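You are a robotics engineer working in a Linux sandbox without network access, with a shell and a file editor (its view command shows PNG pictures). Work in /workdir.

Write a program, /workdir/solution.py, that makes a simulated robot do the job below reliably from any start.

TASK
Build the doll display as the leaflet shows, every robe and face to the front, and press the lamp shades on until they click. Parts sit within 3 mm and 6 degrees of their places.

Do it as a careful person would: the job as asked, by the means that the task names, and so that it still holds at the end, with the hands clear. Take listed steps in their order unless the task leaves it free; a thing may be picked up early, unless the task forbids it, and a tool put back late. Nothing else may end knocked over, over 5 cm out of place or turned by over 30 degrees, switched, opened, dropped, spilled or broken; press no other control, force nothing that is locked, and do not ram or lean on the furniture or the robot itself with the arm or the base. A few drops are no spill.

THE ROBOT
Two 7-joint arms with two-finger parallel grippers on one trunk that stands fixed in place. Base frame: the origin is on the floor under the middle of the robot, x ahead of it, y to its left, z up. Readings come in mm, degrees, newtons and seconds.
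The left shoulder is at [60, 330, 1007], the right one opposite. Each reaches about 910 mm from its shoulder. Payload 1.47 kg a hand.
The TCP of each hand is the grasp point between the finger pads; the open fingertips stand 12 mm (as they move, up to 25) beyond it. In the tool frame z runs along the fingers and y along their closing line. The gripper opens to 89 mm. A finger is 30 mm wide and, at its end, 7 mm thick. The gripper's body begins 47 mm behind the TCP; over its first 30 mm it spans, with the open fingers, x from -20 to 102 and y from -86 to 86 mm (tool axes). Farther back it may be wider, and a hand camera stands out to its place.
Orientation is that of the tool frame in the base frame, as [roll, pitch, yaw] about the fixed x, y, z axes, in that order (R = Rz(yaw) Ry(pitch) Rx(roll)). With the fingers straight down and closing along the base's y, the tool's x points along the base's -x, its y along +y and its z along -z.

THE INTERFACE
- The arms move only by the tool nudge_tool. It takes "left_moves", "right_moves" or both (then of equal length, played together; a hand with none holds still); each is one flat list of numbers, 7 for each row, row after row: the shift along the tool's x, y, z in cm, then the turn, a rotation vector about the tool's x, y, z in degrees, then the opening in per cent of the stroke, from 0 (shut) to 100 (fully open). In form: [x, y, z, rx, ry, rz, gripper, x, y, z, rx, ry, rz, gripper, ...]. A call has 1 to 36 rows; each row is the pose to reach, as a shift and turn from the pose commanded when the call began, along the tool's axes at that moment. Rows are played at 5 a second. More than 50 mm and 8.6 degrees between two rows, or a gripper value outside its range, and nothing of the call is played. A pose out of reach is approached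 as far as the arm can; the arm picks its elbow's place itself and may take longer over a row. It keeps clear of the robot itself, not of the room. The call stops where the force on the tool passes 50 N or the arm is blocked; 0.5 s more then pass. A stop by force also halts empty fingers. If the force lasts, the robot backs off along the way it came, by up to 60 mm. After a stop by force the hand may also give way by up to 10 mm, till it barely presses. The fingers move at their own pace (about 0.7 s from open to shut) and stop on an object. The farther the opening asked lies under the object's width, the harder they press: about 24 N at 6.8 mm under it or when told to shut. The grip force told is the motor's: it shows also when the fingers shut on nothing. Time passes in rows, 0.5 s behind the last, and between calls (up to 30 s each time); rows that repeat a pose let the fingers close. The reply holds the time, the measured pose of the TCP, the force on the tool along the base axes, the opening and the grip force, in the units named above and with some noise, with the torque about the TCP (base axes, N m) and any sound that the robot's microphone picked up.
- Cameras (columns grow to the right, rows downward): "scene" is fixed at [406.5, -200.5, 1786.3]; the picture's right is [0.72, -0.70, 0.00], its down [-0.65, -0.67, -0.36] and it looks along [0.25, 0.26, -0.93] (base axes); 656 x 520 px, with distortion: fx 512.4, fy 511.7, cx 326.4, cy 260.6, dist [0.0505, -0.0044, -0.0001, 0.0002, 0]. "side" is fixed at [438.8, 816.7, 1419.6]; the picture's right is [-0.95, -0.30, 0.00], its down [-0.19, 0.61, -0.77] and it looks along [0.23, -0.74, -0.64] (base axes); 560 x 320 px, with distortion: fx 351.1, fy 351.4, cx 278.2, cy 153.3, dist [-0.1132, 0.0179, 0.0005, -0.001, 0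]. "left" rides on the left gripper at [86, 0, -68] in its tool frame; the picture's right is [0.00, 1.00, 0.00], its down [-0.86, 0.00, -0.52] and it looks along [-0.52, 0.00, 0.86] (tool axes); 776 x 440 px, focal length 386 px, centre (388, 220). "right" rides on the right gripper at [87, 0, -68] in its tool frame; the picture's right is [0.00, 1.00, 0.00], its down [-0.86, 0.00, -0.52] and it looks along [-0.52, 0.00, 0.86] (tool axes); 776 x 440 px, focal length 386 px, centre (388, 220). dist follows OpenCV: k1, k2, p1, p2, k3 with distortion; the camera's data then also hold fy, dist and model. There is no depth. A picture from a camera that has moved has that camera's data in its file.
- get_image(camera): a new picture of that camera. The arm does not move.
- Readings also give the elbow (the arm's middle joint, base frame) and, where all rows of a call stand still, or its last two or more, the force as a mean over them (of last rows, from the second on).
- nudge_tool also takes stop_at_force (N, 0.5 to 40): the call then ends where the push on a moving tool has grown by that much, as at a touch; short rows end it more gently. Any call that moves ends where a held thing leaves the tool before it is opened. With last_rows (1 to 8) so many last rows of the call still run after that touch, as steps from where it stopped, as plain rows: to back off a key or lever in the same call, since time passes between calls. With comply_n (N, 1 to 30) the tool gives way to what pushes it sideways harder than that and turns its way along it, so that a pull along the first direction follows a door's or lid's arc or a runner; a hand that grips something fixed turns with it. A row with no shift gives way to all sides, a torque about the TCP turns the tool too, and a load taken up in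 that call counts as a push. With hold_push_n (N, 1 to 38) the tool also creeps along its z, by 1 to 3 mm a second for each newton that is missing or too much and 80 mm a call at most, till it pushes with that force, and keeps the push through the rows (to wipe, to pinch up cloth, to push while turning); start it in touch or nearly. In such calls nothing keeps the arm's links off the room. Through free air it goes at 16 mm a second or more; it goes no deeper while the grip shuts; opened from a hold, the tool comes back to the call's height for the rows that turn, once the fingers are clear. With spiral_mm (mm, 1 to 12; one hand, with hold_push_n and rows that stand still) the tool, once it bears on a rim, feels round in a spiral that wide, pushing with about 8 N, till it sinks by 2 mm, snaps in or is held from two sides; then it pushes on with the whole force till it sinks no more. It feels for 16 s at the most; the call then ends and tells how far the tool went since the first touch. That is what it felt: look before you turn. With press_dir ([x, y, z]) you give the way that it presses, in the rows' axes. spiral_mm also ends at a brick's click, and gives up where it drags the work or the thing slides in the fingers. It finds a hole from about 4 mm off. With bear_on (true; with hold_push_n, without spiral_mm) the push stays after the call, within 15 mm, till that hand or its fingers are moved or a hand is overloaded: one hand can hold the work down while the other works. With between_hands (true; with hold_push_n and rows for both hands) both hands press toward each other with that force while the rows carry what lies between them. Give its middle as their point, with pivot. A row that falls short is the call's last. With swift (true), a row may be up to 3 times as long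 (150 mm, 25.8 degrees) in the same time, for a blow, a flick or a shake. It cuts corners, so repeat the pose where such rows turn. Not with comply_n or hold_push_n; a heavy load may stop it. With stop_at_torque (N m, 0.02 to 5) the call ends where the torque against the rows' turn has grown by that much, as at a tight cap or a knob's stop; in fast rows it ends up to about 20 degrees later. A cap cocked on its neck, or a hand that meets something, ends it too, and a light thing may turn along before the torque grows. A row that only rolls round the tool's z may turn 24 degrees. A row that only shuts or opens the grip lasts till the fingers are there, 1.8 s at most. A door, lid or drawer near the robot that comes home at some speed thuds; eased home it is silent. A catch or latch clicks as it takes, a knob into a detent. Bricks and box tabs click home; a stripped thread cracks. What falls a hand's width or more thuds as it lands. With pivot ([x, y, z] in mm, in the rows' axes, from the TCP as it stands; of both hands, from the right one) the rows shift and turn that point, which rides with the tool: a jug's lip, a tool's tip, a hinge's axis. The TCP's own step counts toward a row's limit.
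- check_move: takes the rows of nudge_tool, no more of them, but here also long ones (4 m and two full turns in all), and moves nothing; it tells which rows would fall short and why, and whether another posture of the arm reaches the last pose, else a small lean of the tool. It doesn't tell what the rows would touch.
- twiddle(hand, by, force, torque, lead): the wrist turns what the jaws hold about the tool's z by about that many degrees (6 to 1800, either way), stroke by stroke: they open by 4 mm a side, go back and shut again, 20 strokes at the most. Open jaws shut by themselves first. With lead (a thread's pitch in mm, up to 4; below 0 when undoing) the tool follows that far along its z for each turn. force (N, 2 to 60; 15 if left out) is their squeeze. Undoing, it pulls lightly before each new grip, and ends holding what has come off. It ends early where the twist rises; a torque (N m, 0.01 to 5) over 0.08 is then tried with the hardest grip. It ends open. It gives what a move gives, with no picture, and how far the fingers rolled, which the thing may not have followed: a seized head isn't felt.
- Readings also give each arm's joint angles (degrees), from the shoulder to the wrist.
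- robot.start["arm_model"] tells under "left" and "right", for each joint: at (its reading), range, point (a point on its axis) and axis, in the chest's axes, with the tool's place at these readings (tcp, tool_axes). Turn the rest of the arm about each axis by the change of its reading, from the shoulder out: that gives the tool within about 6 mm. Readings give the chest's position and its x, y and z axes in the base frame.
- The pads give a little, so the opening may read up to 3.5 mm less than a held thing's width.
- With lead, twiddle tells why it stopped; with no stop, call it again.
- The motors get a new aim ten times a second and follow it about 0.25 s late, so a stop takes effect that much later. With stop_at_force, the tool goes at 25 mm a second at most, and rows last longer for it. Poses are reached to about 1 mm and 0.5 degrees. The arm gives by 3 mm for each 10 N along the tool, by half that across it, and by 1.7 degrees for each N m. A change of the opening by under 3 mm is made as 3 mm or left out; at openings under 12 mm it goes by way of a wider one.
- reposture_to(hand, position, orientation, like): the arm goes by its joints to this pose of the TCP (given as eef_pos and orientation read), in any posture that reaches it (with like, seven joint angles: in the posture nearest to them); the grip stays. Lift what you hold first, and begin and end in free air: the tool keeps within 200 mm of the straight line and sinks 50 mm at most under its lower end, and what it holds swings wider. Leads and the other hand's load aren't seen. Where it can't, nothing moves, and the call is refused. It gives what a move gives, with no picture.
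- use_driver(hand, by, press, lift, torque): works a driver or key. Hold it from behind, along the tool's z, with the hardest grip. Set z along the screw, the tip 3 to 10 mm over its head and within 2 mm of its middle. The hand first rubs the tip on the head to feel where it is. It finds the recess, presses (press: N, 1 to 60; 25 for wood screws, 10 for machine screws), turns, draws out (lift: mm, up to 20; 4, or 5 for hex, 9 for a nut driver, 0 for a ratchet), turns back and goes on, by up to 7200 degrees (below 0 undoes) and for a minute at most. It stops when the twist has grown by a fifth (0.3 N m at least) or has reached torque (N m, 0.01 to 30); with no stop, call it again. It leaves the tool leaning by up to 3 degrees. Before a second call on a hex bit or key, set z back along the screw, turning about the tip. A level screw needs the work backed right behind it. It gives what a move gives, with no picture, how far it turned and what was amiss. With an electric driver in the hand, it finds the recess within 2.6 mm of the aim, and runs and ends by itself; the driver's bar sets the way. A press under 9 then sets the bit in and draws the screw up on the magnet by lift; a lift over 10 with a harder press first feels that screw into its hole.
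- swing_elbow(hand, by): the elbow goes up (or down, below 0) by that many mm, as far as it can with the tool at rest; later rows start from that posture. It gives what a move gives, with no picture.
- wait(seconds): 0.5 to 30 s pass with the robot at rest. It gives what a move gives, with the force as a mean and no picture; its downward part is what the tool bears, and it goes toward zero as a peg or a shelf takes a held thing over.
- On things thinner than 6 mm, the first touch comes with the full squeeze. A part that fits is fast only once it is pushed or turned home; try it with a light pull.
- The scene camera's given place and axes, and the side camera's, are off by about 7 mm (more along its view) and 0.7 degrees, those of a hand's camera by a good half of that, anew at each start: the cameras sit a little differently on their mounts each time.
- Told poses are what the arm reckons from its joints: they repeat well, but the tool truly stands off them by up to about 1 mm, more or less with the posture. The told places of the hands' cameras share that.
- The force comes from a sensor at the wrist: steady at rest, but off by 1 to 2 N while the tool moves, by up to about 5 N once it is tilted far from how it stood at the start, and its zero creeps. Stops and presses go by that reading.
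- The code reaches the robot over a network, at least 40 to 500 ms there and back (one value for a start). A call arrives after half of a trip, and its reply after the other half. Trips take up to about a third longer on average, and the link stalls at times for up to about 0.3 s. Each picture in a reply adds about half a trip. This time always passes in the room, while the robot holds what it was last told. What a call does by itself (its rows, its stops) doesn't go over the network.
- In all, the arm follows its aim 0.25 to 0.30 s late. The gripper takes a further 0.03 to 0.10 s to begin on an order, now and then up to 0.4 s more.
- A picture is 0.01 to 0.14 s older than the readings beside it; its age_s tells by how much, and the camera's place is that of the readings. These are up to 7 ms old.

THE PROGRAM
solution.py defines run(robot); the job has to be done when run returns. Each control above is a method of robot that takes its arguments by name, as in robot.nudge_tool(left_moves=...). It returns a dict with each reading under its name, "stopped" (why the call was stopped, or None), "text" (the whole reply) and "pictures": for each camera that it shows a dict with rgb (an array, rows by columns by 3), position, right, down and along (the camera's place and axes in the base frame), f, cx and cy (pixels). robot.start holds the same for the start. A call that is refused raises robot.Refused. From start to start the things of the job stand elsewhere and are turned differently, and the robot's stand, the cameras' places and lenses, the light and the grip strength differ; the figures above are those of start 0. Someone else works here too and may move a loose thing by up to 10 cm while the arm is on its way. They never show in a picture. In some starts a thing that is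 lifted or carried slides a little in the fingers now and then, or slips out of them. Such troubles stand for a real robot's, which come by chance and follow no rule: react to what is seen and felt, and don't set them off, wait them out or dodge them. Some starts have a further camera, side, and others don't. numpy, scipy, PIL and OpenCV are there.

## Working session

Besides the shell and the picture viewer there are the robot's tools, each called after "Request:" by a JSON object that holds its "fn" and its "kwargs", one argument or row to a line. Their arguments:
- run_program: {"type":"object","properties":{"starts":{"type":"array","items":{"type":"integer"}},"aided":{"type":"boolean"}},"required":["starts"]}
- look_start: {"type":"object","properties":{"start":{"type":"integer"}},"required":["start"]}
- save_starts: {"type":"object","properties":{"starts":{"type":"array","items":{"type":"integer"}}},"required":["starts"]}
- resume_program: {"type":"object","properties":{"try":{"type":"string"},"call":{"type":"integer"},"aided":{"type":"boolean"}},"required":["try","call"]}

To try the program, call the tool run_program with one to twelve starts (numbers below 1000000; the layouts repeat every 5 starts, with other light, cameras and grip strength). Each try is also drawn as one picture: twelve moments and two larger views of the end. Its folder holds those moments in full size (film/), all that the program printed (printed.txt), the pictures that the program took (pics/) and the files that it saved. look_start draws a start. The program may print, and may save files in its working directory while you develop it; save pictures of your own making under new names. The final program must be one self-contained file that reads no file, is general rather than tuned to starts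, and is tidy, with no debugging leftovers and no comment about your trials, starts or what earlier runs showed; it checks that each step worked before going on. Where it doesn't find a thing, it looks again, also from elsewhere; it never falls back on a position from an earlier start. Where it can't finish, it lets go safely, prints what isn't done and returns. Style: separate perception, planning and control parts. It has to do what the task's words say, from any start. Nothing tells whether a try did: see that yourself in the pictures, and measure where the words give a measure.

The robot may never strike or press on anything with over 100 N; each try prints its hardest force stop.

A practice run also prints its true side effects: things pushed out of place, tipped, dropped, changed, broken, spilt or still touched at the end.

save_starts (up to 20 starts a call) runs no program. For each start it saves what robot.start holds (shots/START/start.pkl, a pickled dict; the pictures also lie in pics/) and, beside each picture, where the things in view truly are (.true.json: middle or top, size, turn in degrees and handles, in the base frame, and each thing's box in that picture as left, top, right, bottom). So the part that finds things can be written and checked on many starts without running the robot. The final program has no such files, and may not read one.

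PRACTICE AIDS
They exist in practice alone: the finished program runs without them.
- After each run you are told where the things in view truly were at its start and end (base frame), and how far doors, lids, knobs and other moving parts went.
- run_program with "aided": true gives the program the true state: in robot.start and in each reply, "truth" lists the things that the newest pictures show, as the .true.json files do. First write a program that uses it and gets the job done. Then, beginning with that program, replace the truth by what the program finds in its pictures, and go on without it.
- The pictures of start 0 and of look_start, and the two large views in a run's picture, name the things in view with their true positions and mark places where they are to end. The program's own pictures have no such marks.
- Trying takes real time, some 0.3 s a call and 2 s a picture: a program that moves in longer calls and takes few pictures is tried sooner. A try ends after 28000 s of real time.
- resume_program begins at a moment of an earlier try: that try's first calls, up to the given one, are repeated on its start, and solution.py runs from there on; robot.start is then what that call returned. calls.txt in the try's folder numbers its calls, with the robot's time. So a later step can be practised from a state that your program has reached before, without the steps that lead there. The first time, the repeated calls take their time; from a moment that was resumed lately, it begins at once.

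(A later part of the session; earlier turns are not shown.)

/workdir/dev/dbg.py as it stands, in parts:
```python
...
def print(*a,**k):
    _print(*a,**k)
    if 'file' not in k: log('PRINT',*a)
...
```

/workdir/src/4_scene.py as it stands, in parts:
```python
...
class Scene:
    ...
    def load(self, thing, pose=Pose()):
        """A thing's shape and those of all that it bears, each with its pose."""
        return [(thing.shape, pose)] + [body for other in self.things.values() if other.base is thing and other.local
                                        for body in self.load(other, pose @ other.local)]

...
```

```bash
cd /workdir; cat src/4_scene.py; grep -n "LEAF" -A6 src/2_kit.py | head -90
```

```text
def located(base, local):
    """The pose in the room of one that is given relative to a base."""
    return local if base is None else base.pose @ local


def foot_first(pose, point):
    """A leaf's ends look alike; its foot is the lower one, or the one nearer to the point from which it fell."""
    ends = pose, pose @ Pose(153.8 * UP, rotation('xyz', 180, 0, 0))
    return min(ends, key=lambda end: 3 * end.p[2] + (0 if point is None else np.hypot(*(end.p - point)[:2])))


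class Thing:
    """A thing in the room. Its pose is kept relative to its base: a thing that bears it, an arm, or None."""

    def __init__(self, name, kind, holder=None, support=None, seat=None):
        self.name, self.kind, self.shape = name, kind, kind.shape
        self.holder, self.support, self.seat = holder, support, seat
        self.base, self.local, self.seated, self.clicked = None, None, False, False
        self.origin = None  # the base and the pose on it from which it was last lifted
        self.missed = None  # where it should have been, while it hasn't been seen again from close by

    @property
    def known(self):
        return self.local is not None and (not isinstance(self.base, Thing) or self.base.known)

    @property
    def held(self):
        return self.base is not None and not isinstance(self.base, Thing)

    @property
    def pose(self):
        return located(self.base, self.local)

    @property
    def source(self):
        """Its pose where it last rested."""
        return located(*self.origin) if self.held else self.pose

    @property
    def middle(self):
        return self.pose(self.shape.centre)

    @property
    def top(self):
        return self.pose(self.shape.points)[:, 2].max()

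    @property
    def root(self):
        return self.base.root if isinstance(self.base, Thing) else self

    @property
    def home(self):
        """Where the leaflet wants it. It faces halfway between its support's front and the display's."""
        base, front = self.support.pose, self.support.root.pose.yaw
        return Pose.upright(base(self.seat), front + wrap(base.yaw - front) / 2 * (self.support.kind.symmetry == 1))

    @property
    def turn(self):
        """How far it is turned from the leaflet's way."""
        return 0 if self.kind.symmetry == SPINS else wrap(self.pose.yaw - self.home.yaw, 360 / self.kind.symmetry)

    @property
    def entered(self):
        """Whether it sticks in its seat, all the way or not."""
        if not (self.known and self.support and self.base is self.support):
            return False
        off = self.local.p - self.seat
        return np.hypot(*off[:2]) < 3 and off[2] < self.kind.entry - 3 and self.pose.tilt < 10

    @property
    def done(self):
        fast = self.clicked or self.kind is not SHADE
        return self.entered and self.seated and fast and abs(self.turn) < 3 and self.pose.tilt < UPRIGHT

    def put(self, pose, base):
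        self.base, self.local, self.seated = base, pose if base is None else base.pose.inverse() @ pose, False

    def miss(self):
        """Notes that it isn't where it should be. If it has left the fingers, its place is unknown."""
        self.missed, self.seated = self.middle if self.missed is None else self.missed, False
        if self.held:
            self.base = self.local = None

    def seat_near(self, pose):
        """The nearest place at which it could stand properly on its base."""
        if self.base is None:
            return np.array([*pose.p[:2], TABLE])
        seats = [self.seat] if self.base is self.support else [hole.p for hole in self.base.kind.holes]
        return min(self.base.pose(seats), key=lambda seat: np.linalg.norm(seat - pose.p))

    def seen_at(self, pose):
        """Takes a measured pose. If it stands properly its height is known, and what bears it must have moved along."""
        self.put(pose, self.base)
        if self.held or pose.tilt > 3 + self.kind.play:
            return
        off = pose.p - self.seat_near(pose)
        if not -5 < off[2] < 3.5 or np.hypot(*off[:2]) > 8:
            return
        tip = -np.degrees(pose.R[2, 0]) if self.kind.play else 0
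        pose = Pose(pose.p, rotation('ZY', pose.yaw, tip))
        if self.base:
            period = 360 / self.kind.symmetry
            turn = wrap(pose.yaw - self.base.pose.yaw, period)
            if self.base is self.support:
                pose = pose @ Pose.upright((0, 0, 0), self.base.pose.yaw + turn - pose.yaw)
            root = self.root
            root.local = root.local.shifted(off * (1, 1, 0)).turned(turn * (self.kind is STEP) * UP, pose.p)
        self.put(pose.shifted(-off[2] * UP), self.base)
        self.seated = True

    def rests_on(self, other):
        return isinstance(self.base, Thing) and (self.base is other or self.base.rests_on(other))


class Scene:
    """Where the things are, as far as the pictures have shown."""
    # The share of its edges that a thing has to show: to a camera whose mount is known but roughly, where it is
    # expected, elsewhere, and to end a search.
    ROUGH, FAIR, GOOD, SURE = 0.35, 0.5, 0.6, 0.7

    def __init__(self):
        self.things = {name: Thing(name, kind) for name, kind in FIXTURES.items()}
        holes = {name: iter(kind.holes) for name, kind in FIXTURES.items()}
        for name, kind, holder, support, seat in LEAFLET:
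            thing = self.things[name] = Thing(name, kind, self.things.get(holder), self.things[support], seat)
            if holder:
                thing.base, thing.local = thing.holder, next(holes[holder])
        self.dais, self.parts = self.things['dais'], [self.things[name] for name, *_ in LEAFLET]

    def bodies(self, without=None, bearing=True):
        """The shapes and poses of the known things at rest, less one of them and, unless bearing, what it bears."""
        return [(thing.shape, thing.pose) for thing in self.things.values()
                if thing.known and not thing.root.held and thing is not without
                and (bearing or not thing.rests_on(without))]

    def held_by(self, arm):
        return next((thing for thing in self.parts if thing.base is arm), None)

    def free_holes(self, thing):
        """The poses in a thing's holder at which no other thing stands."""
        taken = [other.pose.p for other in self.parts
                 if other.known and other.base is thing.holder and other is not thing]
        holes = [thing.holder.pose @ hole for hole in thing.holder.kind.holes]
        return [hole for hole in holes if all(np.linalg.norm(p - hole.p) > 15 for p in taken)]

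    def seats(self, thing):
        """Each (pose, base) at which a thing may stick: in its holder or, once it has been lifted, in its place."""
        holes = self.free_holes(thing) if thing.holder and thing.holder.known else []
        placed = thing.origin and thing.support.known
        return [(hole, thing.holder) for hole in holes] + ([(thing.home, thing.support)] if placed else [])

    def stack(self, thing):
        """A thing and all that it bears."""
        return [other for other in self.things.values() if other is thing or (other.known and other.rests_on(thing))]

    def load(self, thing, pose=Pose()):
        """A thing's shape and those of all that it bears, each with its pose."""
        return [(thing.shape, pose)] + [body for other in self.things.values() if other.base is thing and other.local
                                        for body in self.load(other, pose @ other.local)]

    @staticmethod
    def best_views(shape, pose, views, count=4):
        """The nearest views that have a shape at this pose in sight, all from the same hand."""
        middle = pose(shape.centre)
        views = [view for view in views if view.shows(middle, -0.7 * shape.radius if shape.radius > 45 else 5)]
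        views.sort(key=lambda view: np.linalg.norm(view.camera.p - middle))
        mount = max((view.mount for view in views), key=[view.mount for view in views[:count]].count, default=None)
        return [view for view in views if view.mount is mount][:count]

    def in_sight(self, thing, views):
        """Whether the views should show enough of a thing to tell where it is."""
        samples = sum(len(Outline(thing.shape, thing.pose, view, self.bodies(thing)).points) for view in views)
        return samples > 30 * max(1, thing.shape.radius / 70)

    def fit(self, thing, shape, guess, views, reach=3., rise=1., lean=0.05, method=Fit):
        """A pose near a guess: within about reach sideways, rise upward and lean in degrees."""
        turn = min(10., np.degrees(reach / shape.radius))
        if guess.tilt > 8:
            return method(shape, guess, views, [reach] * 3 + [turn, turn, 3 * turn], self.bodies(thing), guess.R)
        slack = [reach, reach, rise, lean, max(lean, thing.kind.play), turn]
        return method(shape, guess, views, slack, self.bodies(thing), guess.R, (0, 0, 0))

    def accept(self, thing, fit, least=FAIR):
        """Takes a fit if it is good enough. A doll's turn hardly shows in the score, so it is measured by itself."""
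        shown = fit.score > least and fit.count >= 20
        if shown:
            thing.seen_at(fine_spin(fit) if thing.shape.white else fit.pose)
        return shown

    def track(self, thing, views, least=FAIR, **slack):
        """Corrects a thing's pose by the views; tells whether they show it there."""
        return self.accept(thing, self.fit(thing, thing.shape, thing.pose, views, method=simplest_fit, **slack), least)

    def track_held(self, thing, view):
        """The same for a thing in the fingers. It may slide down in them, but it can't come nearer to the camera.

        A leaf hangs plumb, so it takes strong signs to believe that it has turned; seen edge on, it gives none.
        """
        pivot = thing.pose.inverse()(view.tool.p + 8 * view.tool.R[:, 2]) * UP
        lean, before = 4 if thing.shape.radius < 45 else 1, thing.pose(pivot)
        slack, habits = [3, 1, 3, lean, 1.5 * lean, lean], {}
        if thing.kind is LEAF:
            edge_on = abs(thing.pose.inverse()(view.camera.p)[0]) < 8
            slack[1], habits = 0.5, dict(doubt=1 if edge_on else 0.15, slides=(4, 8, 12))
        fit = simplest_fit(thing.shape, thing.pose, [view], slack, (), view.tool.R, pivot, **habits)
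        shown = self.accept(thing, fit)
        away = unit(before - view.camera.p)
        thing.put(thing.pose.shifted(max(0, (before - thing.pose(pivot)) @ away) * away), thing.base)
        return shown

    def respin(self, thing, views):
        """Finds out anew which way a small thing faces."""
        if thing.kind.symmetry < SPINS and thing.shape.radius < 45:
            thing.seen_at(best_spin(thing.shape, thing.pose, views, self.bodies(thing)))

    def merit(self, thing, shape, pose, reach, views):
        """How well the views agree with a shape near a guess (0 to 1), and the pose at which they do.

        A leaning pose counts less, and so does one by the leaflet, whose drawings look like the things.
        """
        views = self.best_views(shape, pose, views)
        if not views:
            return 0, pose
        pose = self.fit(thing, shape, pose, views, reach).pose
        if shape.marks and shape.radius < 45:
            pose = best_spin(shape, pose, views[:3], self.bodies(thing))
        fit = self.fit(thing, shape, pose, views, reach / 3)
        return fit.score * min(1., fit.count / 30) - 0.04 * (pose.tilt > 5) - 0.1 * (pose.p[0] > NEAR[1]), fit.pose

    def guesses(self, thing, shape, last, views):
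        """Groups of (pose, base) at which a thing may be, each with how far it may be off; the likelier first."""
        if last:
            yield [last], 2.5
        yield self.seats(thing), 2.5
        if thing.origin and thing.kind is LEAF:
            yield [(thing.home @ Pose((x, 0, 14), rotation('xyz', 0, -lean, 0)), None)
                   for x, lean in ((0, 11), (7, 16))], 5
        known, rough = self.bodies(thing), 4 + shape.radius / 15
        ground = Terrain(known if thing.support else [])
        variants = [Pose()] + [Pose((0, y, 0)) for y in (-25, 25) if thing.kind is STEP]
        variants += [] if thing.support else [Pose.upright((0, 0, 0), 180)]
        for strip in () if thing.holder else (NEAR, FAR):
            poses = propose(shape, views, known, ground, strip, False, thing.missed)
            yield [(pose @ variant, None) for pose in poses for variant in variants], rough
        if thing.support:
            yield [(pose, None) for pose in propose(shape, views, known, ground, NEAR, True, thing.missed)], rough

    def find(self, thing, views, least=GOOD):
        """Looks for a thing where it was, then all over the views; tells whether it was found."""
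        load = self.load(thing)
        shape = assembly(load) if len(load) > 1 else thing.shape
        if thing.known and not self.best_views(shape, thing.pose, views):
            return False
        last, thing.local = (thing.pose, thing.base) if thing.known else None, None
        found = [(least, None, None)]
        for group, reach in self.guesses(thing, shape, last, views):
            found += [(*self.merit(thing, shape, pose, reach, views), base) for pose, base in group]
            merit, pose, base = max(found, key=lambda entry: entry[0])
            if merit > self.SURE and thing.missed is None and pose.tilt < 8:
                break
        if pose:
            pose = foot_first(pose, thing.missed) if thing.kind is LEAF else pose
            bearers = [bearer for seat, bearer in self.seats(thing) if np.linalg.norm(seat.p - pose.p) < 8]
            thing.base = bearers[0] if bearers and pose.tilt < 8 else base
            thing.seen_at(pose)
        elif last:
            thing.put(*last)
        return pose is not None

    def confirm(self, thing, views):
        """Tells whether a thing clearly still stands where it stood. Its pose changes no more than the views demand."""
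        views = self.best_views(thing.shape, thing.pose, views) if thing.seated else []
        if views:
            self.respin(thing, views[:3])
        return bool(views) and self.track(thing, views, self.SURE, reach=2.)

    def update(self, views):
        """Brings the things in sight up to date, but for the parts that are done."""
        for thing in self.things.values():
            if not (thing.root.held or thing.done or self.confirm(thing, views)):
                self.find(thing, views)
179:LEAF = Kind(leaf_shape(), 2, Jaws(85.5, OPEN), ((143, 0, -1, 7), (143, 2, -1, 5), (146, 2, -1, 5)),
180-            ((143, 0, -1, 1.7), (143, 0, 1, 1.2), (135, 0, 0, 1.2), (105, 0, 1, 1.2), (70, 0, 0, 1.2), (20, 0, 0, 1.2)),
181-            sides=(20, 0, np.inf), tilt=40, blind=50, entry=14, keyed=True, play=4, repose=90)
182-
183-# The things that parts stand on or in; they stay where they are.
184-FIXTURES = {
185-    'dais': Kind(dais_shape()),
--
194:LEAFLET = [
195-    ('step', STEP, None, 'dais', (26, 0, 20)),
196-    ('blue body', body_kind('blue', True), None, 'step', (0, 42, 40)),
197-    ('purple body', body_kind('purple', True), None, 'step', (0, -42, 40)),
198-    ('hatted head', head_kind(hatted_head_shape()), 'head block', 'blue body', (0, 0, 31)),
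199-    ('crowned head', head_kind(crowned_head_shape()), 'head block', 'purple body', (0, 0, 31)),
200-    ('right stem', STEM, 'stem block', 'step', (0, -110, 27)),
--
204:    ('right leaf', LEAF, 'rack', 'dais', (68, -90, 6)),
205:    ('left leaf', LEAF, 'rack', 'dais', (68, 90, 6)),
206:    ('middle leaf', LEAF, 'rack', 'dais', (68, 0, 6)),
207-    ('pink body', body_kind('pink', False), None, 'dais', (-46, 60, 20)),
208-    ('yellow body', body_kind('yellow', False), None, 'dais', (-46, 0, 20)),
209-    ('green body', body_kind('green', False), None, 'dais', (-46, -60, 20)),
210-    ('left bare head', BARE_HEAD, 'head block', 'pink body', (0, 0, 24)),
211-    ('middle bare head', BARE_HEAD, 'head block', 'yellow body', (0, 0, 24)),
212-    ('right bare head', BARE_HEAD, 'head block', 'green body', (0, 0, 24)),
```

```bash
cd /workdir; cat > dev/picposes.py <<'E'
import sys, json, glob, os, numpy as np
from scipy.spatial.transform import Rotation
run, lo, hi = sys.argv[1], int(sys.argv[2]), int(sys.argv[3])
calls = {int(l.split()[0]): l.split() for l in open(run + '/calls.txt')}
fs = sorted(glob.glob(run + '/pics/*.json'), key=lambda f: int(os.path.basename(f).split('_')[0]))
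for f in fs:
    if 'true' in f: continue
    n = int(os.path.basename(f).split('_')[0])
    if lo <= n <= hi:
        j = json.load(open(f))
        p, a, r, d = [np.array(j[k]) for k in ('position', 'along', 'right', 'down')]
        z = 0.856*a - 0.517*d; x = -0.517*a - 0.856*d
        tcp = p - 86*x + 68*z
        print(n, os.path.basename(f), calls.get(n, [0,0])[1], 'tcp', tcp.round(1), 'tilt %.1f' % np.degrees(np.arccos(-z[2])), 'head %.1f' % np.degrees(np.arctan2(-r[0], r[1]) if r[1]>0 else np.arctan2(r[0], -r[1])), 'roll %.1f' % np.degrees(np.arcsin(r[2])))
E
OMP_NUM_THREADS=1 python3 dev/picposes.py runs/052_start121 400 1246 | head -220; cat runs/052_start121/pics/862_left.json
```

```text
401 401_left.json 781.1 tcp [ 759.2  -39.7 1050.5] tilt 54.6 head 2.4 roll -0.3
406 406_left.json 791.5 tcp [800. -38. 920.] tilt 54.9 head 2.5 roll -0.5
412 412_left.json 804.1 tcp [ 760.5  -38.9 1050.7] tilt 54.4 head 2.5 roll -0.2
416 416_left.json 812.4 tcp [799.7 -37.8 920.6] tilt 54.7 head 2.2 roll -0.5
423 423_left.json 828.1 tcp [ 760.7  -40.1 1051.8] tilt 54.5 head 2.6 roll -0.3
427 427_left.json 833.6 tcp [799.5 -37.6 919.8] tilt 54.5 head 2.6 roll -0.4
433 433_left.json 844.7 tcp [ 760.1  -39.4 1050.9] tilt 54.5 head 2.3 roll -0.7
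437 437_left.json 849.6 tcp [799.4 -38.4 920. ] tilt 54.5 head 2.3 roll -0.7
444 444_left.json 859.0 tcp [ 759.1  -39.  1051. ] tilt 54.5 head 2.3 roll -0.6
448 448_left.json 864.9 tcp [798.8 -38.  920.3] tilt 54.5 head 2.2 roll -0.6
454 454_left.json 874.0 tcp [ 759.9  -40.  1051.2] tilt 54.2 head 2.2 roll -0.5
458 458_left.json 885.0 tcp [799.8 -39.  920. ] tilt 54.2 head 2.1 roll -0.5
465 465_left.json 902.5 tcp [ 759.4  -40.5 1050.3] tilt 54.4 head 2.6 roll -0.5
469 469_left.json 910.1 tcp [800.1 -38.4 920.1] tilt 54.5 head 2.6 roll -0.5
483 483_right.json 937.0 tcp [ 549.6 -397.  1032.5] tilt 30.9 head -0.1 roll 0.0
487 487_right.json 949.6 tcp [ 652.  -358.7 1013.8] tilt 44.9 head -10.0 roll 0.2
491 491_right.json 955.1 tcp [ 482.3 -301.8  989.7] tilt 52.0 head 9.9 roll 0.0
495 495_right.json 965.2 tcp [ 520.2 -157.9 1032.4] tilt 31.1 head 15.0 roll -0.2
498 498_right.json 972.3 tcp [694.3 -91.  989.5] tilt 35.1 head 64.9 roll 0.1
503 503_right.json 979.1 tcp [592.5 -84.9 972.7] tilt 55.0 head -4.9 roll -0.1
504 504_left.json 985.7 tcp [ 450.1  401.  1080.4] tilt 19.7 head -0.1 roll 0.1
510 510_left.json 996.7 tcp [ 759.6  -41.7 1050.7] tilt 54.4 head 2.3 roll -0.6
515 515_left.json 1007.2 tcp [800.3 -39.7 919.3] tilt 54.5 head 2.3 roll -0.6
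521 521_left.json 1018.1 tcp [ 760.2  -40.6 1050.3] tilt 54.2 head 2.3 roll -0.2
525 525_left.json 1028.2 tcp [800.1 -39.3 919.5] tilt 54.2 head 2.4 roll -0.3
531 531_left.json 1039.1 tcp [ 760.2  -41.9 1050.8] tilt 54.2 head 2.3 roll -0.7
535 535_left.json 1049.2 tcp [800.1 -39.7 920.7] tilt 54.3 head 2.3 roll -0.3
542 542_left.json 1061.4 tcp [ 759.5  -41.5 1050.4] tilt 54.3 head 2.3 roll -0.6
546 546_left.json 1072.6 tcp [799.6 -39.7 920.4] tilt 54.6 head 2.3 roll -0.4
552 552_left.json 1082.4 tcp [ 759.7  -42.  1050.8] tilt 54.3 head 2.3 roll -0.7
556 556_left.json 1093.6 tcp [799.6 -40.2 919.6] tilt 54.4 head 2.3 roll -0.7
562 562_left.json 1103.3 tcp [ 760.1  -41.3 1051.6] tilt 54.0 head 2.1 roll -0.6
567 567_left.json 1117.5 tcp [799.9 -40.4 920.3] tilt 54.0 head 2.2 roll -0.6
573 573_left.json 1126.1 tcp [ 759.1  -42.4 1051. ] tilt 54.5 head 2.2 roll -0.6
577 577_left.json 1138.6 tcp [800.  -40.9 919.7] tilt 54.5 head 2.2 roll -0.6
583 583_left.json 1149.6 tcp [ 759.9  -42.7 1051. ] tilt 54.0 head 2.4 roll -0.6
587 587_left.json 1155.7 tcp [799.7 -41.8 920. ] tilt 54.2 head 2.1 roll -0.1
594 594_left.json 1166.5 tcp [ 758.5  -42.9 1050.7] tilt 54.4 head 2.5 roll -0.6
598 598_left.json 1171.2 tcp [799.5 -41.8 919.7] tilt 54.2 head 2.4 roll -0.5
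604 604_left.json 1181.7 tcp [ 758.6  -42.5 1051.4] tilt 54.3 head 2.3 roll -0.3
608 608_left.json 1190.2 tcp [799.3 -41.2 919.9] tilt 54.3 head 2.3 roll -0.3
614 614_left.json 1202.3 tcp [ 760.   -42.6 1051.1] tilt 54.2 head 2.3 roll -0.5
619 619_left.json 1210.5 tcp [799.  -41.4 920.1] tilt 54.3 head 2.3 roll -0.5
625 625_left.json 1220.0 tcp [ 760.2  -42.8 1051.2] tilt 54.3 head 2.3 roll -0.4
629 629_left.json 1227.1 tcp [800.2 -41.3 920.1] tilt 54.3 head 2.3 roll -0.4
643 643_right.json 1252.1 tcp [ 584.3 -429.8 1032.4] tilt 30.9 head -25.0 roll -0.0
646 646_right.json 1256.6 tcp [ 701.2 -364.7 1014.4] tilt 45.0 head -34.9 roll 0.2
649 649_right.json 1260.9 tcp [ 516.4 -291.6  989.4] tilt 51.9 head -15.2 roll -0.0
653 653_right.json 1269.2 tcp [ 550.2 -190.2 1032.9] tilt 31.1 head -9.9 roll -0.1
657 657_right.json 1275.1 tcp [ 704.6 -126.2  989.5] tilt 35.0 head 39.9 roll -0.0
662 662_right.json 1283.3 tcp [642.9 -74.  972.5] tilt 54.8 head -30.1 roll 0.1
663 663_left.json 1286.1 tcp [ 450.2  401.6 1079.8] tilt 19.9 head 0.2 roll 0.1
669 669_left.json 1294.9 tcp [ 700.8  291.2 1067. ] tilt 51.3 head -86.1 roll -0.0
673 673_left.json 1303.2 tcp [704.6 254.6 920.2] tilt 51.5 head -86.2 roll -0.5
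679 679_left.json 1311.8 tcp [ 702.2  294.4 1066.6] tilt 51.5 head -86.3 roll -0.3
683 683_left.json 1321.0 tcp [703.5 254.  920.2] tilt 51.5 head -86.3 roll -0.3
690 690_left.json 1332.7 tcp [ 701.8  295.1 1067.3] tilt 51.7 head -86.3 roll 0.1
694 694_left.json 1338.4 tcp [703.9 254.1 920.8] tilt 51.5 head -86.0 roll -0.2
700 700_left.json 1349.5 tcp [ 702.   294.1 1067.4] tilt 51.5 head -86.4 roll -0.1
704 704_left.json 1355.2 tcp [704.5 254.  923.2] tilt 51.4 head -86.2 roll -0.3
710 710_left.json 1366.3 tcp [ 702.5  294.4 1069.1] tilt 51.6 head -86.2 roll 0.0
714 714_left.json 1372.0 tcp [704.  254.6 923. ] tilt 51.5 head -86.2 roll -0.5
720 720_left.json 1383.4 tcp [ 701.2  293.7 1069.7] tilt 51.4 head -86.2 roll -0.3
724 724_left.json 1389.3 tcp [704.  254.  923.1] tilt 51.4 head -86.0 roll -0.1
731 731_left.json 1402.1 tcp [ 701.9  294.3 1069.6] tilt 51.4 head -86.0 roll -0.1
735 735_left.json 1410.4 tcp [704.9 254.6 922.9] tilt 51.4 head -86.0 roll -0.1
741 741_left.json 1419.5 tcp [ 701.2  294.9 1069.3] tilt 51.5 head -85.9 roll -0.4
745 745_left.json 1426.0 tcp [704.1 254.3 923.2] tilt 51.6 head -85.9 roll -0.4
751 751_left.json 1434.5 tcp [ 702.   295.2 1069.3] tilt 51.5 head -85.8 roll -0.2
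755 755_left.json 1440.3 tcp [703.9 254.2 922.9] tilt 51.5 head -86.1 roll -0.3
761 761_left.json 1450.9 tcp [ 701.   294.5 1069.2] tilt 51.5 head -86.1 roll -0.3
765 765_left.json 1458.5 tcp [704.1 254.5 923.1] tilt 51.5 head -86.1 roll -0.3
772 772_left.json 1467.6 tcp [ 701.1  293.8 1069.2] tilt 51.3 head -86.1 roll -0.3
776 776_left.json 1472.1 tcp [703.8 254.9 923.3] tilt 51.3 head -86.1 roll -0.3
782 782_left.json 1481.8 tcp [ 700.9  294.4 1069.6] tilt 51.3 head -86.1 roll -0.3
786 786_left.json 1487.7 tcp [703.7 254.6 923.7] tilt 51.3 head -86.1 roll -0.3
795 795_left.json 1501.6 tcp [703.5 254.9 948.1] tilt 51.7 head -86.1 roll -0.2
803 803_left.json 1512.3 tcp [ 535.2  367.3 1042.3] tilt 31.0 head -19.9 roll 0.2
807 807_left.json 1519.4 tcp [ 632.6  352.9 1023.6] tilt 44.9 head -10.1 roll -0.3
810 810_left.json 1525.1 tcp [479.4 303.8 998.9] tilt 51.9 head -30.0 roll 0.2
814 814_left.json 1529.5 tcp [ 509.9  125.1 1042.5] tilt 31.2 head -35.0 roll -0.0
818 818_left.json 1565.8 tcp [697.9  47.4 998.9] tilt 34.8 head -84.9 roll -0.1
823 823_left.json 1573.0 tcp [576.1  92.5 982.4] tilt 54.8 head -14.8 roll -0.1
828 828_right.json 1583.7 tcp [ 531.1 -361.3 1032.5] tilt 31.0 head 20.0 roll -0.1
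832 832_right.json 1598.2 tcp [ 631.3 -346.1 1013.9] tilt 45.0 head 10.2 roll 0.1
835 835_right.json 1610.4 tcp [ 478.7 -297.4  989.8] tilt 51.8 head 30.0 roll 0.1
839 839_right.json 1621.1 tcp [ 505.6 -120.9 1032.8] tilt 31.0 head 35.0 roll -0.2
842 842_right.json 1625.0 tcp [693.5 -47.1 989.4] tilt 34.8 head 85.2 roll -0.1
847 847_right.json 1637.7 tcp [576.9 -86.1 972.8] tilt 54.9 head 14.8 roll -0.2
855 855_left.json 1649.6 tcp [601.4 260.  879.2] tilt 59.9 head 0.0 roll -0.1
862 862_left.json 1665.7 tcp [686.5 352.1 931.4] tilt 54.7 head -75.0 roll 0.2
866 866_left.json 1673.0 tcp [686.7 260.3 930.8] tilt 25.2 head -0.2 roll -0.0
874 874_left.json 1684.4 tcp [659.  175.  888.5] tilt 54.9 head 60.0 roll 0.1
880 880_left.json 1692.8 tcp [740.1 168.7 868.3] tilt 45.3 head -67.0 roll 0.8
883 883_left.json 1697.6 tcp [740.7 168.7 842.6] tilt 45.6 head -67.3 roll 0.4
887 887_left.json 1702.7 tcp [740.5 168.  864.1] tilt 45.5 head -67.3 roll 0.7
890 890_left.json 1709.8 tcp [554.8 510.6 838.9] tilt 20.1 head -0.0 roll 0.0
898 898_left.json 1728.1 tcp [514.7 511.1 778.1] tilt 20.0 head -0.1 roll 0.1
903 903_left.json 1733.2 tcp [514.4 511.7 781.5] tilt 20.1 head -0.6 roll 0.2
909 909_left.json 1745.5 tcp [523.8 510.8 781.2] tilt 54.8 head -0.3 roll -0.4
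912 912_left.json 1753.8 tcp [523.1 512.1 760.5] tilt 54.8 head -0.3 roll -0.4
916 916_left.json 1760.6 tcp [522.6 512.1 782.2] tilt 55.2 head -0.4 roll -0.2
937 937_right.json 1798.4 tcp [ 550.2 -397.7 1032.4] tilt 30.9 head 0.1 roll -0.0
941 941_right.json 1804.2 tcp [ 652.  -358.  1014.9] tilt 45.0 head -9.9 roll -0.1
945 945_right.json 1809.8 tcp [ 482.8 -301.8  989.5] tilt 52.0 head 10.0 roll 0.2
949 949_right.json 1814.6 tcp [ 520.6 -157.8 1033.2] tilt 30.9 head 15.1 roll -0.3
952 952_right.json 1820.0 tcp [694.6 -90.9 989.7] tilt 35.0 head 64.9 roll -0.1
957 957_right.json 1827.9 tcp [593.3 -84.5 972.6] tilt 54.8 head -4.9 roll -0.2
958 958_left.json 1833.5 tcp [ 450.8  401.  1080.3] tilt 19.8 head -0.0 roll -0.1
964 964_left.json 1846.0 tcp [483.  512.5 784.4] tilt 55.5 head -0.5 roll 0.0
968 968_left.json 1850.0 tcp [522.  511.9 781. ] tilt 55.5 head -0.5 roll -0.0
973 973_left.json 1858.8 tcp [522.2 512.  780.4] tilt 55.5 head -0.5 roll -0.4
979 979_left.json 1867.3 tcp [523.7 512.  780.8] tilt 54.7 head -0.5 roll 0.1
982 982_left.json 1871.5 tcp [523.  512.7 760.8] tilt 54.7 head -0.5 roll 0.0
986 986_left.json 1877.2 tcp [523.1 512.6 782.5] tilt 54.7 head -0.5 roll 0.0
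1008 1008_right.json 1917.3 tcp [ 584.2 -430.7 1032.3] tilt 30.9 head -24.8 roll 0.1
1011 1011_right.json 1921.2 tcp [ 701.1 -364.2 1013.7] tilt 44.9 head -35.0 roll -0.1
1014 1014_right.json 1930.4 tcp [ 515.7 -291.7  989.9] tilt 52.1 head -15.2 roll -0.2
1017 1017_right.json 1934.2 tcp [ 550.6 -190.2 1033. ] tilt 30.9 head -10.0 roll -0.0
1021 1021_right.json 1940.3 tcp [ 704.7 -125.2  989.6] tilt 34.9 head 39.9 roll -0.1
1026 1026_right.json 1950.8 tcp [642.7 -73.8 972.4] tilt 55.1 head -30.0 roll -0.1
1027 1027_left.json 1954.9 tcp [ 450.5  401.  1080. ] tilt 20.0 head 0.2 roll -0.1
1047 1047_right.json 1984.2 tcp [ 531.4 -362.  1033.4] tilt 30.9 head 19.8 roll 0.0
1051 1051_right.json 1989.5 tcp [ 631.5 -346.3 1014.5] tilt 44.9 head 10.3 roll 0.2
1054 1054_right.json 1994.1 tcp [ 478.9 -297.4  989.7] tilt 52.0 head 30.1 roll -0.2
1059 1059_right.json 2002.7 tcp [ 506.4 -121.2 1032.8] tilt 31.0 head 35.0 roll 0.2
1062 1062_right.json 2009.0 tcp [693.8 -46.9 989.6] tilt 35.1 head 85.0 roll 0.1
1067 1067_right.json 2021.3 tcp [576.8 -86.  972.4] tilt 55.1 head 15.0 roll -0.0
1068 1068_left.json 2021.9 tcp [ 450.6  401.  1080.2] tilt 19.9 head -0.2 roll 0.1
1074 1074_left.json 2032.2 tcp [482.4 513.8 785.4] tilt 55.1 head -0.4 roll 0.3
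1078 1078_left.json 2038.3 tcp [522.4 512.8 781.5] tilt 55.5 head -0.4 roll 0.2
1083 1083_left.json 2044.5 tcp [521.8 512.8 779.8] tilt 55.5 head -0.4 roll 0.0
1089 1089_left.json 2053.6 tcp [522.5 513.3 780.9] tilt 54.7 head -0.4 roll -0.0
1092 1092_left.json 2059.3 tcp [523.3 513.9 760.8] tilt 54.7 head -0.4 roll -0.0
1096 1096_left.json 2065.9 tcp [522.9 513.8 781.9] tilt 54.7 head -0.4 roll -0.1
1118 1118_right.json 2111.1 tcp [ 549.7 -397.7 1032.7] tilt 30.9 head -0.1 roll 0.1
1122 1122_right.json 2118.1 tcp [ 652.4 -357.9 1014.2] tilt 45.1 head -9.9 roll -0.1
1125 1125_right.json 2122.5 tcp [ 482.4 -301.9  989.5] tilt 51.8 head 9.9 roll -0.1
1129 1129_right.json 2131.1 tcp [ 520.5 -157.7 1032.7] tilt 31.1 head 14.8 roll 0.0
1132 1132_right.json 2139.3 tcp [694.2 -91.3 989.7] tilt 34.8 head 64.8 roll 0.0
1137 1137_right.json 2143.9 tcp [592.8 -85.  972.4] tilt 55.0 head -4.8 roll 0.1
1138 1138_left.json 2147.7 tcp [ 450.6  400.8 1080.9] tilt 19.9 head -0.0 roll -0.0
1158 1158_right.json 2176.2 tcp [ 584.5 -430.5 1032.7] tilt 31.0 head -24.8 roll -0.1
1161 1161_right.json 2180.3 tcp [ 700.5 -364.4 1014.4] tilt 44.6 head -34.9 roll 0.0
1164 1164_right.json 2183.7 tcp [ 516.1 -291.8  990.1] tilt 51.9 head -15.0 roll 0.0
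1167 1167_right.json 2191.2 tcp [ 550.7 -190.8 1033. ] tilt 31.1 head -10.1 roll -0.2
1171 1171_right.json 2200.2 tcp [ 704.9 -125.6  988.9] tilt 34.8 head 39.9 roll -0.2
1176 1176_right.json 2207.4 tcp [643.1 -74.1 972.8] tilt 54.8 head -30.1 roll 0.1
1177 1177_left.json 2209.9 tcp [ 450.5  400.5 1080.2] tilt 20.2 head -0.1 roll 0.2
1184 1184_left.json 2218.0 tcp [482.8 513.4 785. ] tilt 55.2 head -0.3 roll -0.1
1188 1188_left.json 2224.6 tcp [522.2 513.6 780.5] tilt 55.6 head -0.3 roll -0.2
1193 1193_left.json 2231.1 tcp [522.2 513.4 780.7] tilt 55.8 head -0.4 roll -0.0
1199 1199_left.json 2241.7 tcp [523.4 514.  780.6] tilt 54.6 head -0.5 roll -0.0
1202 1202_left.json 2245.0 tcp [523.  514.9 760.3] tilt 54.6 head -0.5 roll -0.0
1206 1206_left.json 2256.0 tcp [523.4 513.9 782.3] tilt 54.6 head -0.5 roll -0.1
1227 1227_right.json 2295.4 tcp [ 530.6 -361.6 1032.5] tilt 31.0 head 19.8 roll -0.1
1231 1231_right.json 2302.9 tcp [ 631.6 -346.  1014.3] tilt 44.8 head 10.1 roll -0.1
1234 1234_right.json 2308.3 tcp [ 478.7 -297.3  989.8] tilt 52.0 head 30.0 roll -0.1
1238 1238_right.json 2315.1 tcp [ 506.  -120.8 1032.4] tilt 30.9 head 35.1 roll 0.1
1241 1241_right.json 2325.7 tcp [693.7 -46.8 989.8] tilt 35.1 head 85.1 roll -0.0
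1246 1246_right.json 2334.4 tcp [577.1 -86.5 972.9] tilt 54.8 head 15.2 roll -0.0
{"position": [685.3, 357.9, 1040.9], "right": [-0.9659, -0.2589, 0.0027], "down": [-0.2383, 0.8847, -0.4006], "along": [0.1012, -0.3877, -0.9162], "f": 386.1, "cx": 388.0, "cy": 220.0, "age_s": 0.045}
```

```bash
cd /workdir; OMP_NUM_THREADS=1 python3 dev/picposes.py runs/052_start121 340 402; python3 - <<'E'
from PIL import Image
import glob, os
r='runs/052_start121/pics/'
fs=sorted(glob.glob(r+'*_left.png'), key=lambda f:int(os.path.basename(f).split('_')[0]))
ns=[int(os.path.basename(f).split('_')[0]) for f in fs]
print([n for n in ns if 330<n<410])
E
```

```text
342 342_left.json 658.8 tcp [708.7 261.4 920.9] tilt 55.1 head -85.8 roll -0.2
348 348_left.json 668.5 tcp [ 760.6  -39.6 1050.9] tilt 55.0 head 2.5 roll -0.4
353 353_left.json 682.5 tcp [800.1 -38.2 919.7] tilt 55.0 head 2.5 roll -0.4
359 359_left.json 691.0 tcp [ 760.1  -39.2 1050.4] tilt 55.0 head 2.5 roll -0.3
363 363_left.json 703.2 tcp [800.3 -37.9 919.9] tilt 54.8 head 2.5 roll -0.4
370 370_left.json 718.2 tcp [ 760.8  -38.6 1051.1] tilt 54.8 head 2.5 roll -0.4
374 374_left.json 725.7 tcp [800.3 -37.9 919.9] tilt 54.6 head 2.3 roll -0.6
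380 380_left.json 738.9 tcp [ 759.6  -39.1 1051. ] tilt 54.7 head 2.5 roll -0.4
385 385_left.json 747.1 tcp [799.8 -38.3 919.7] tilt 54.7 head 2.5 roll -0.4
391 391_left.json 760.2 tcp [ 759.3  -39.4 1051. ] tilt 54.6 head 2.4 roll -0.3
395 395_left.json 768.0 tcp [800.2 -38.2 920.1] tilt 54.7 head 2.3 roll -0.3
401 401_left.json 781.1 tcp [ 759.2  -39.7 1050.5] tilt 54.6 head 2.4 roll -0.3
[335, 338, 342, 348, 353, 359, 363, 370, 374, 380, 385, 391, 395, 401, 406]
```

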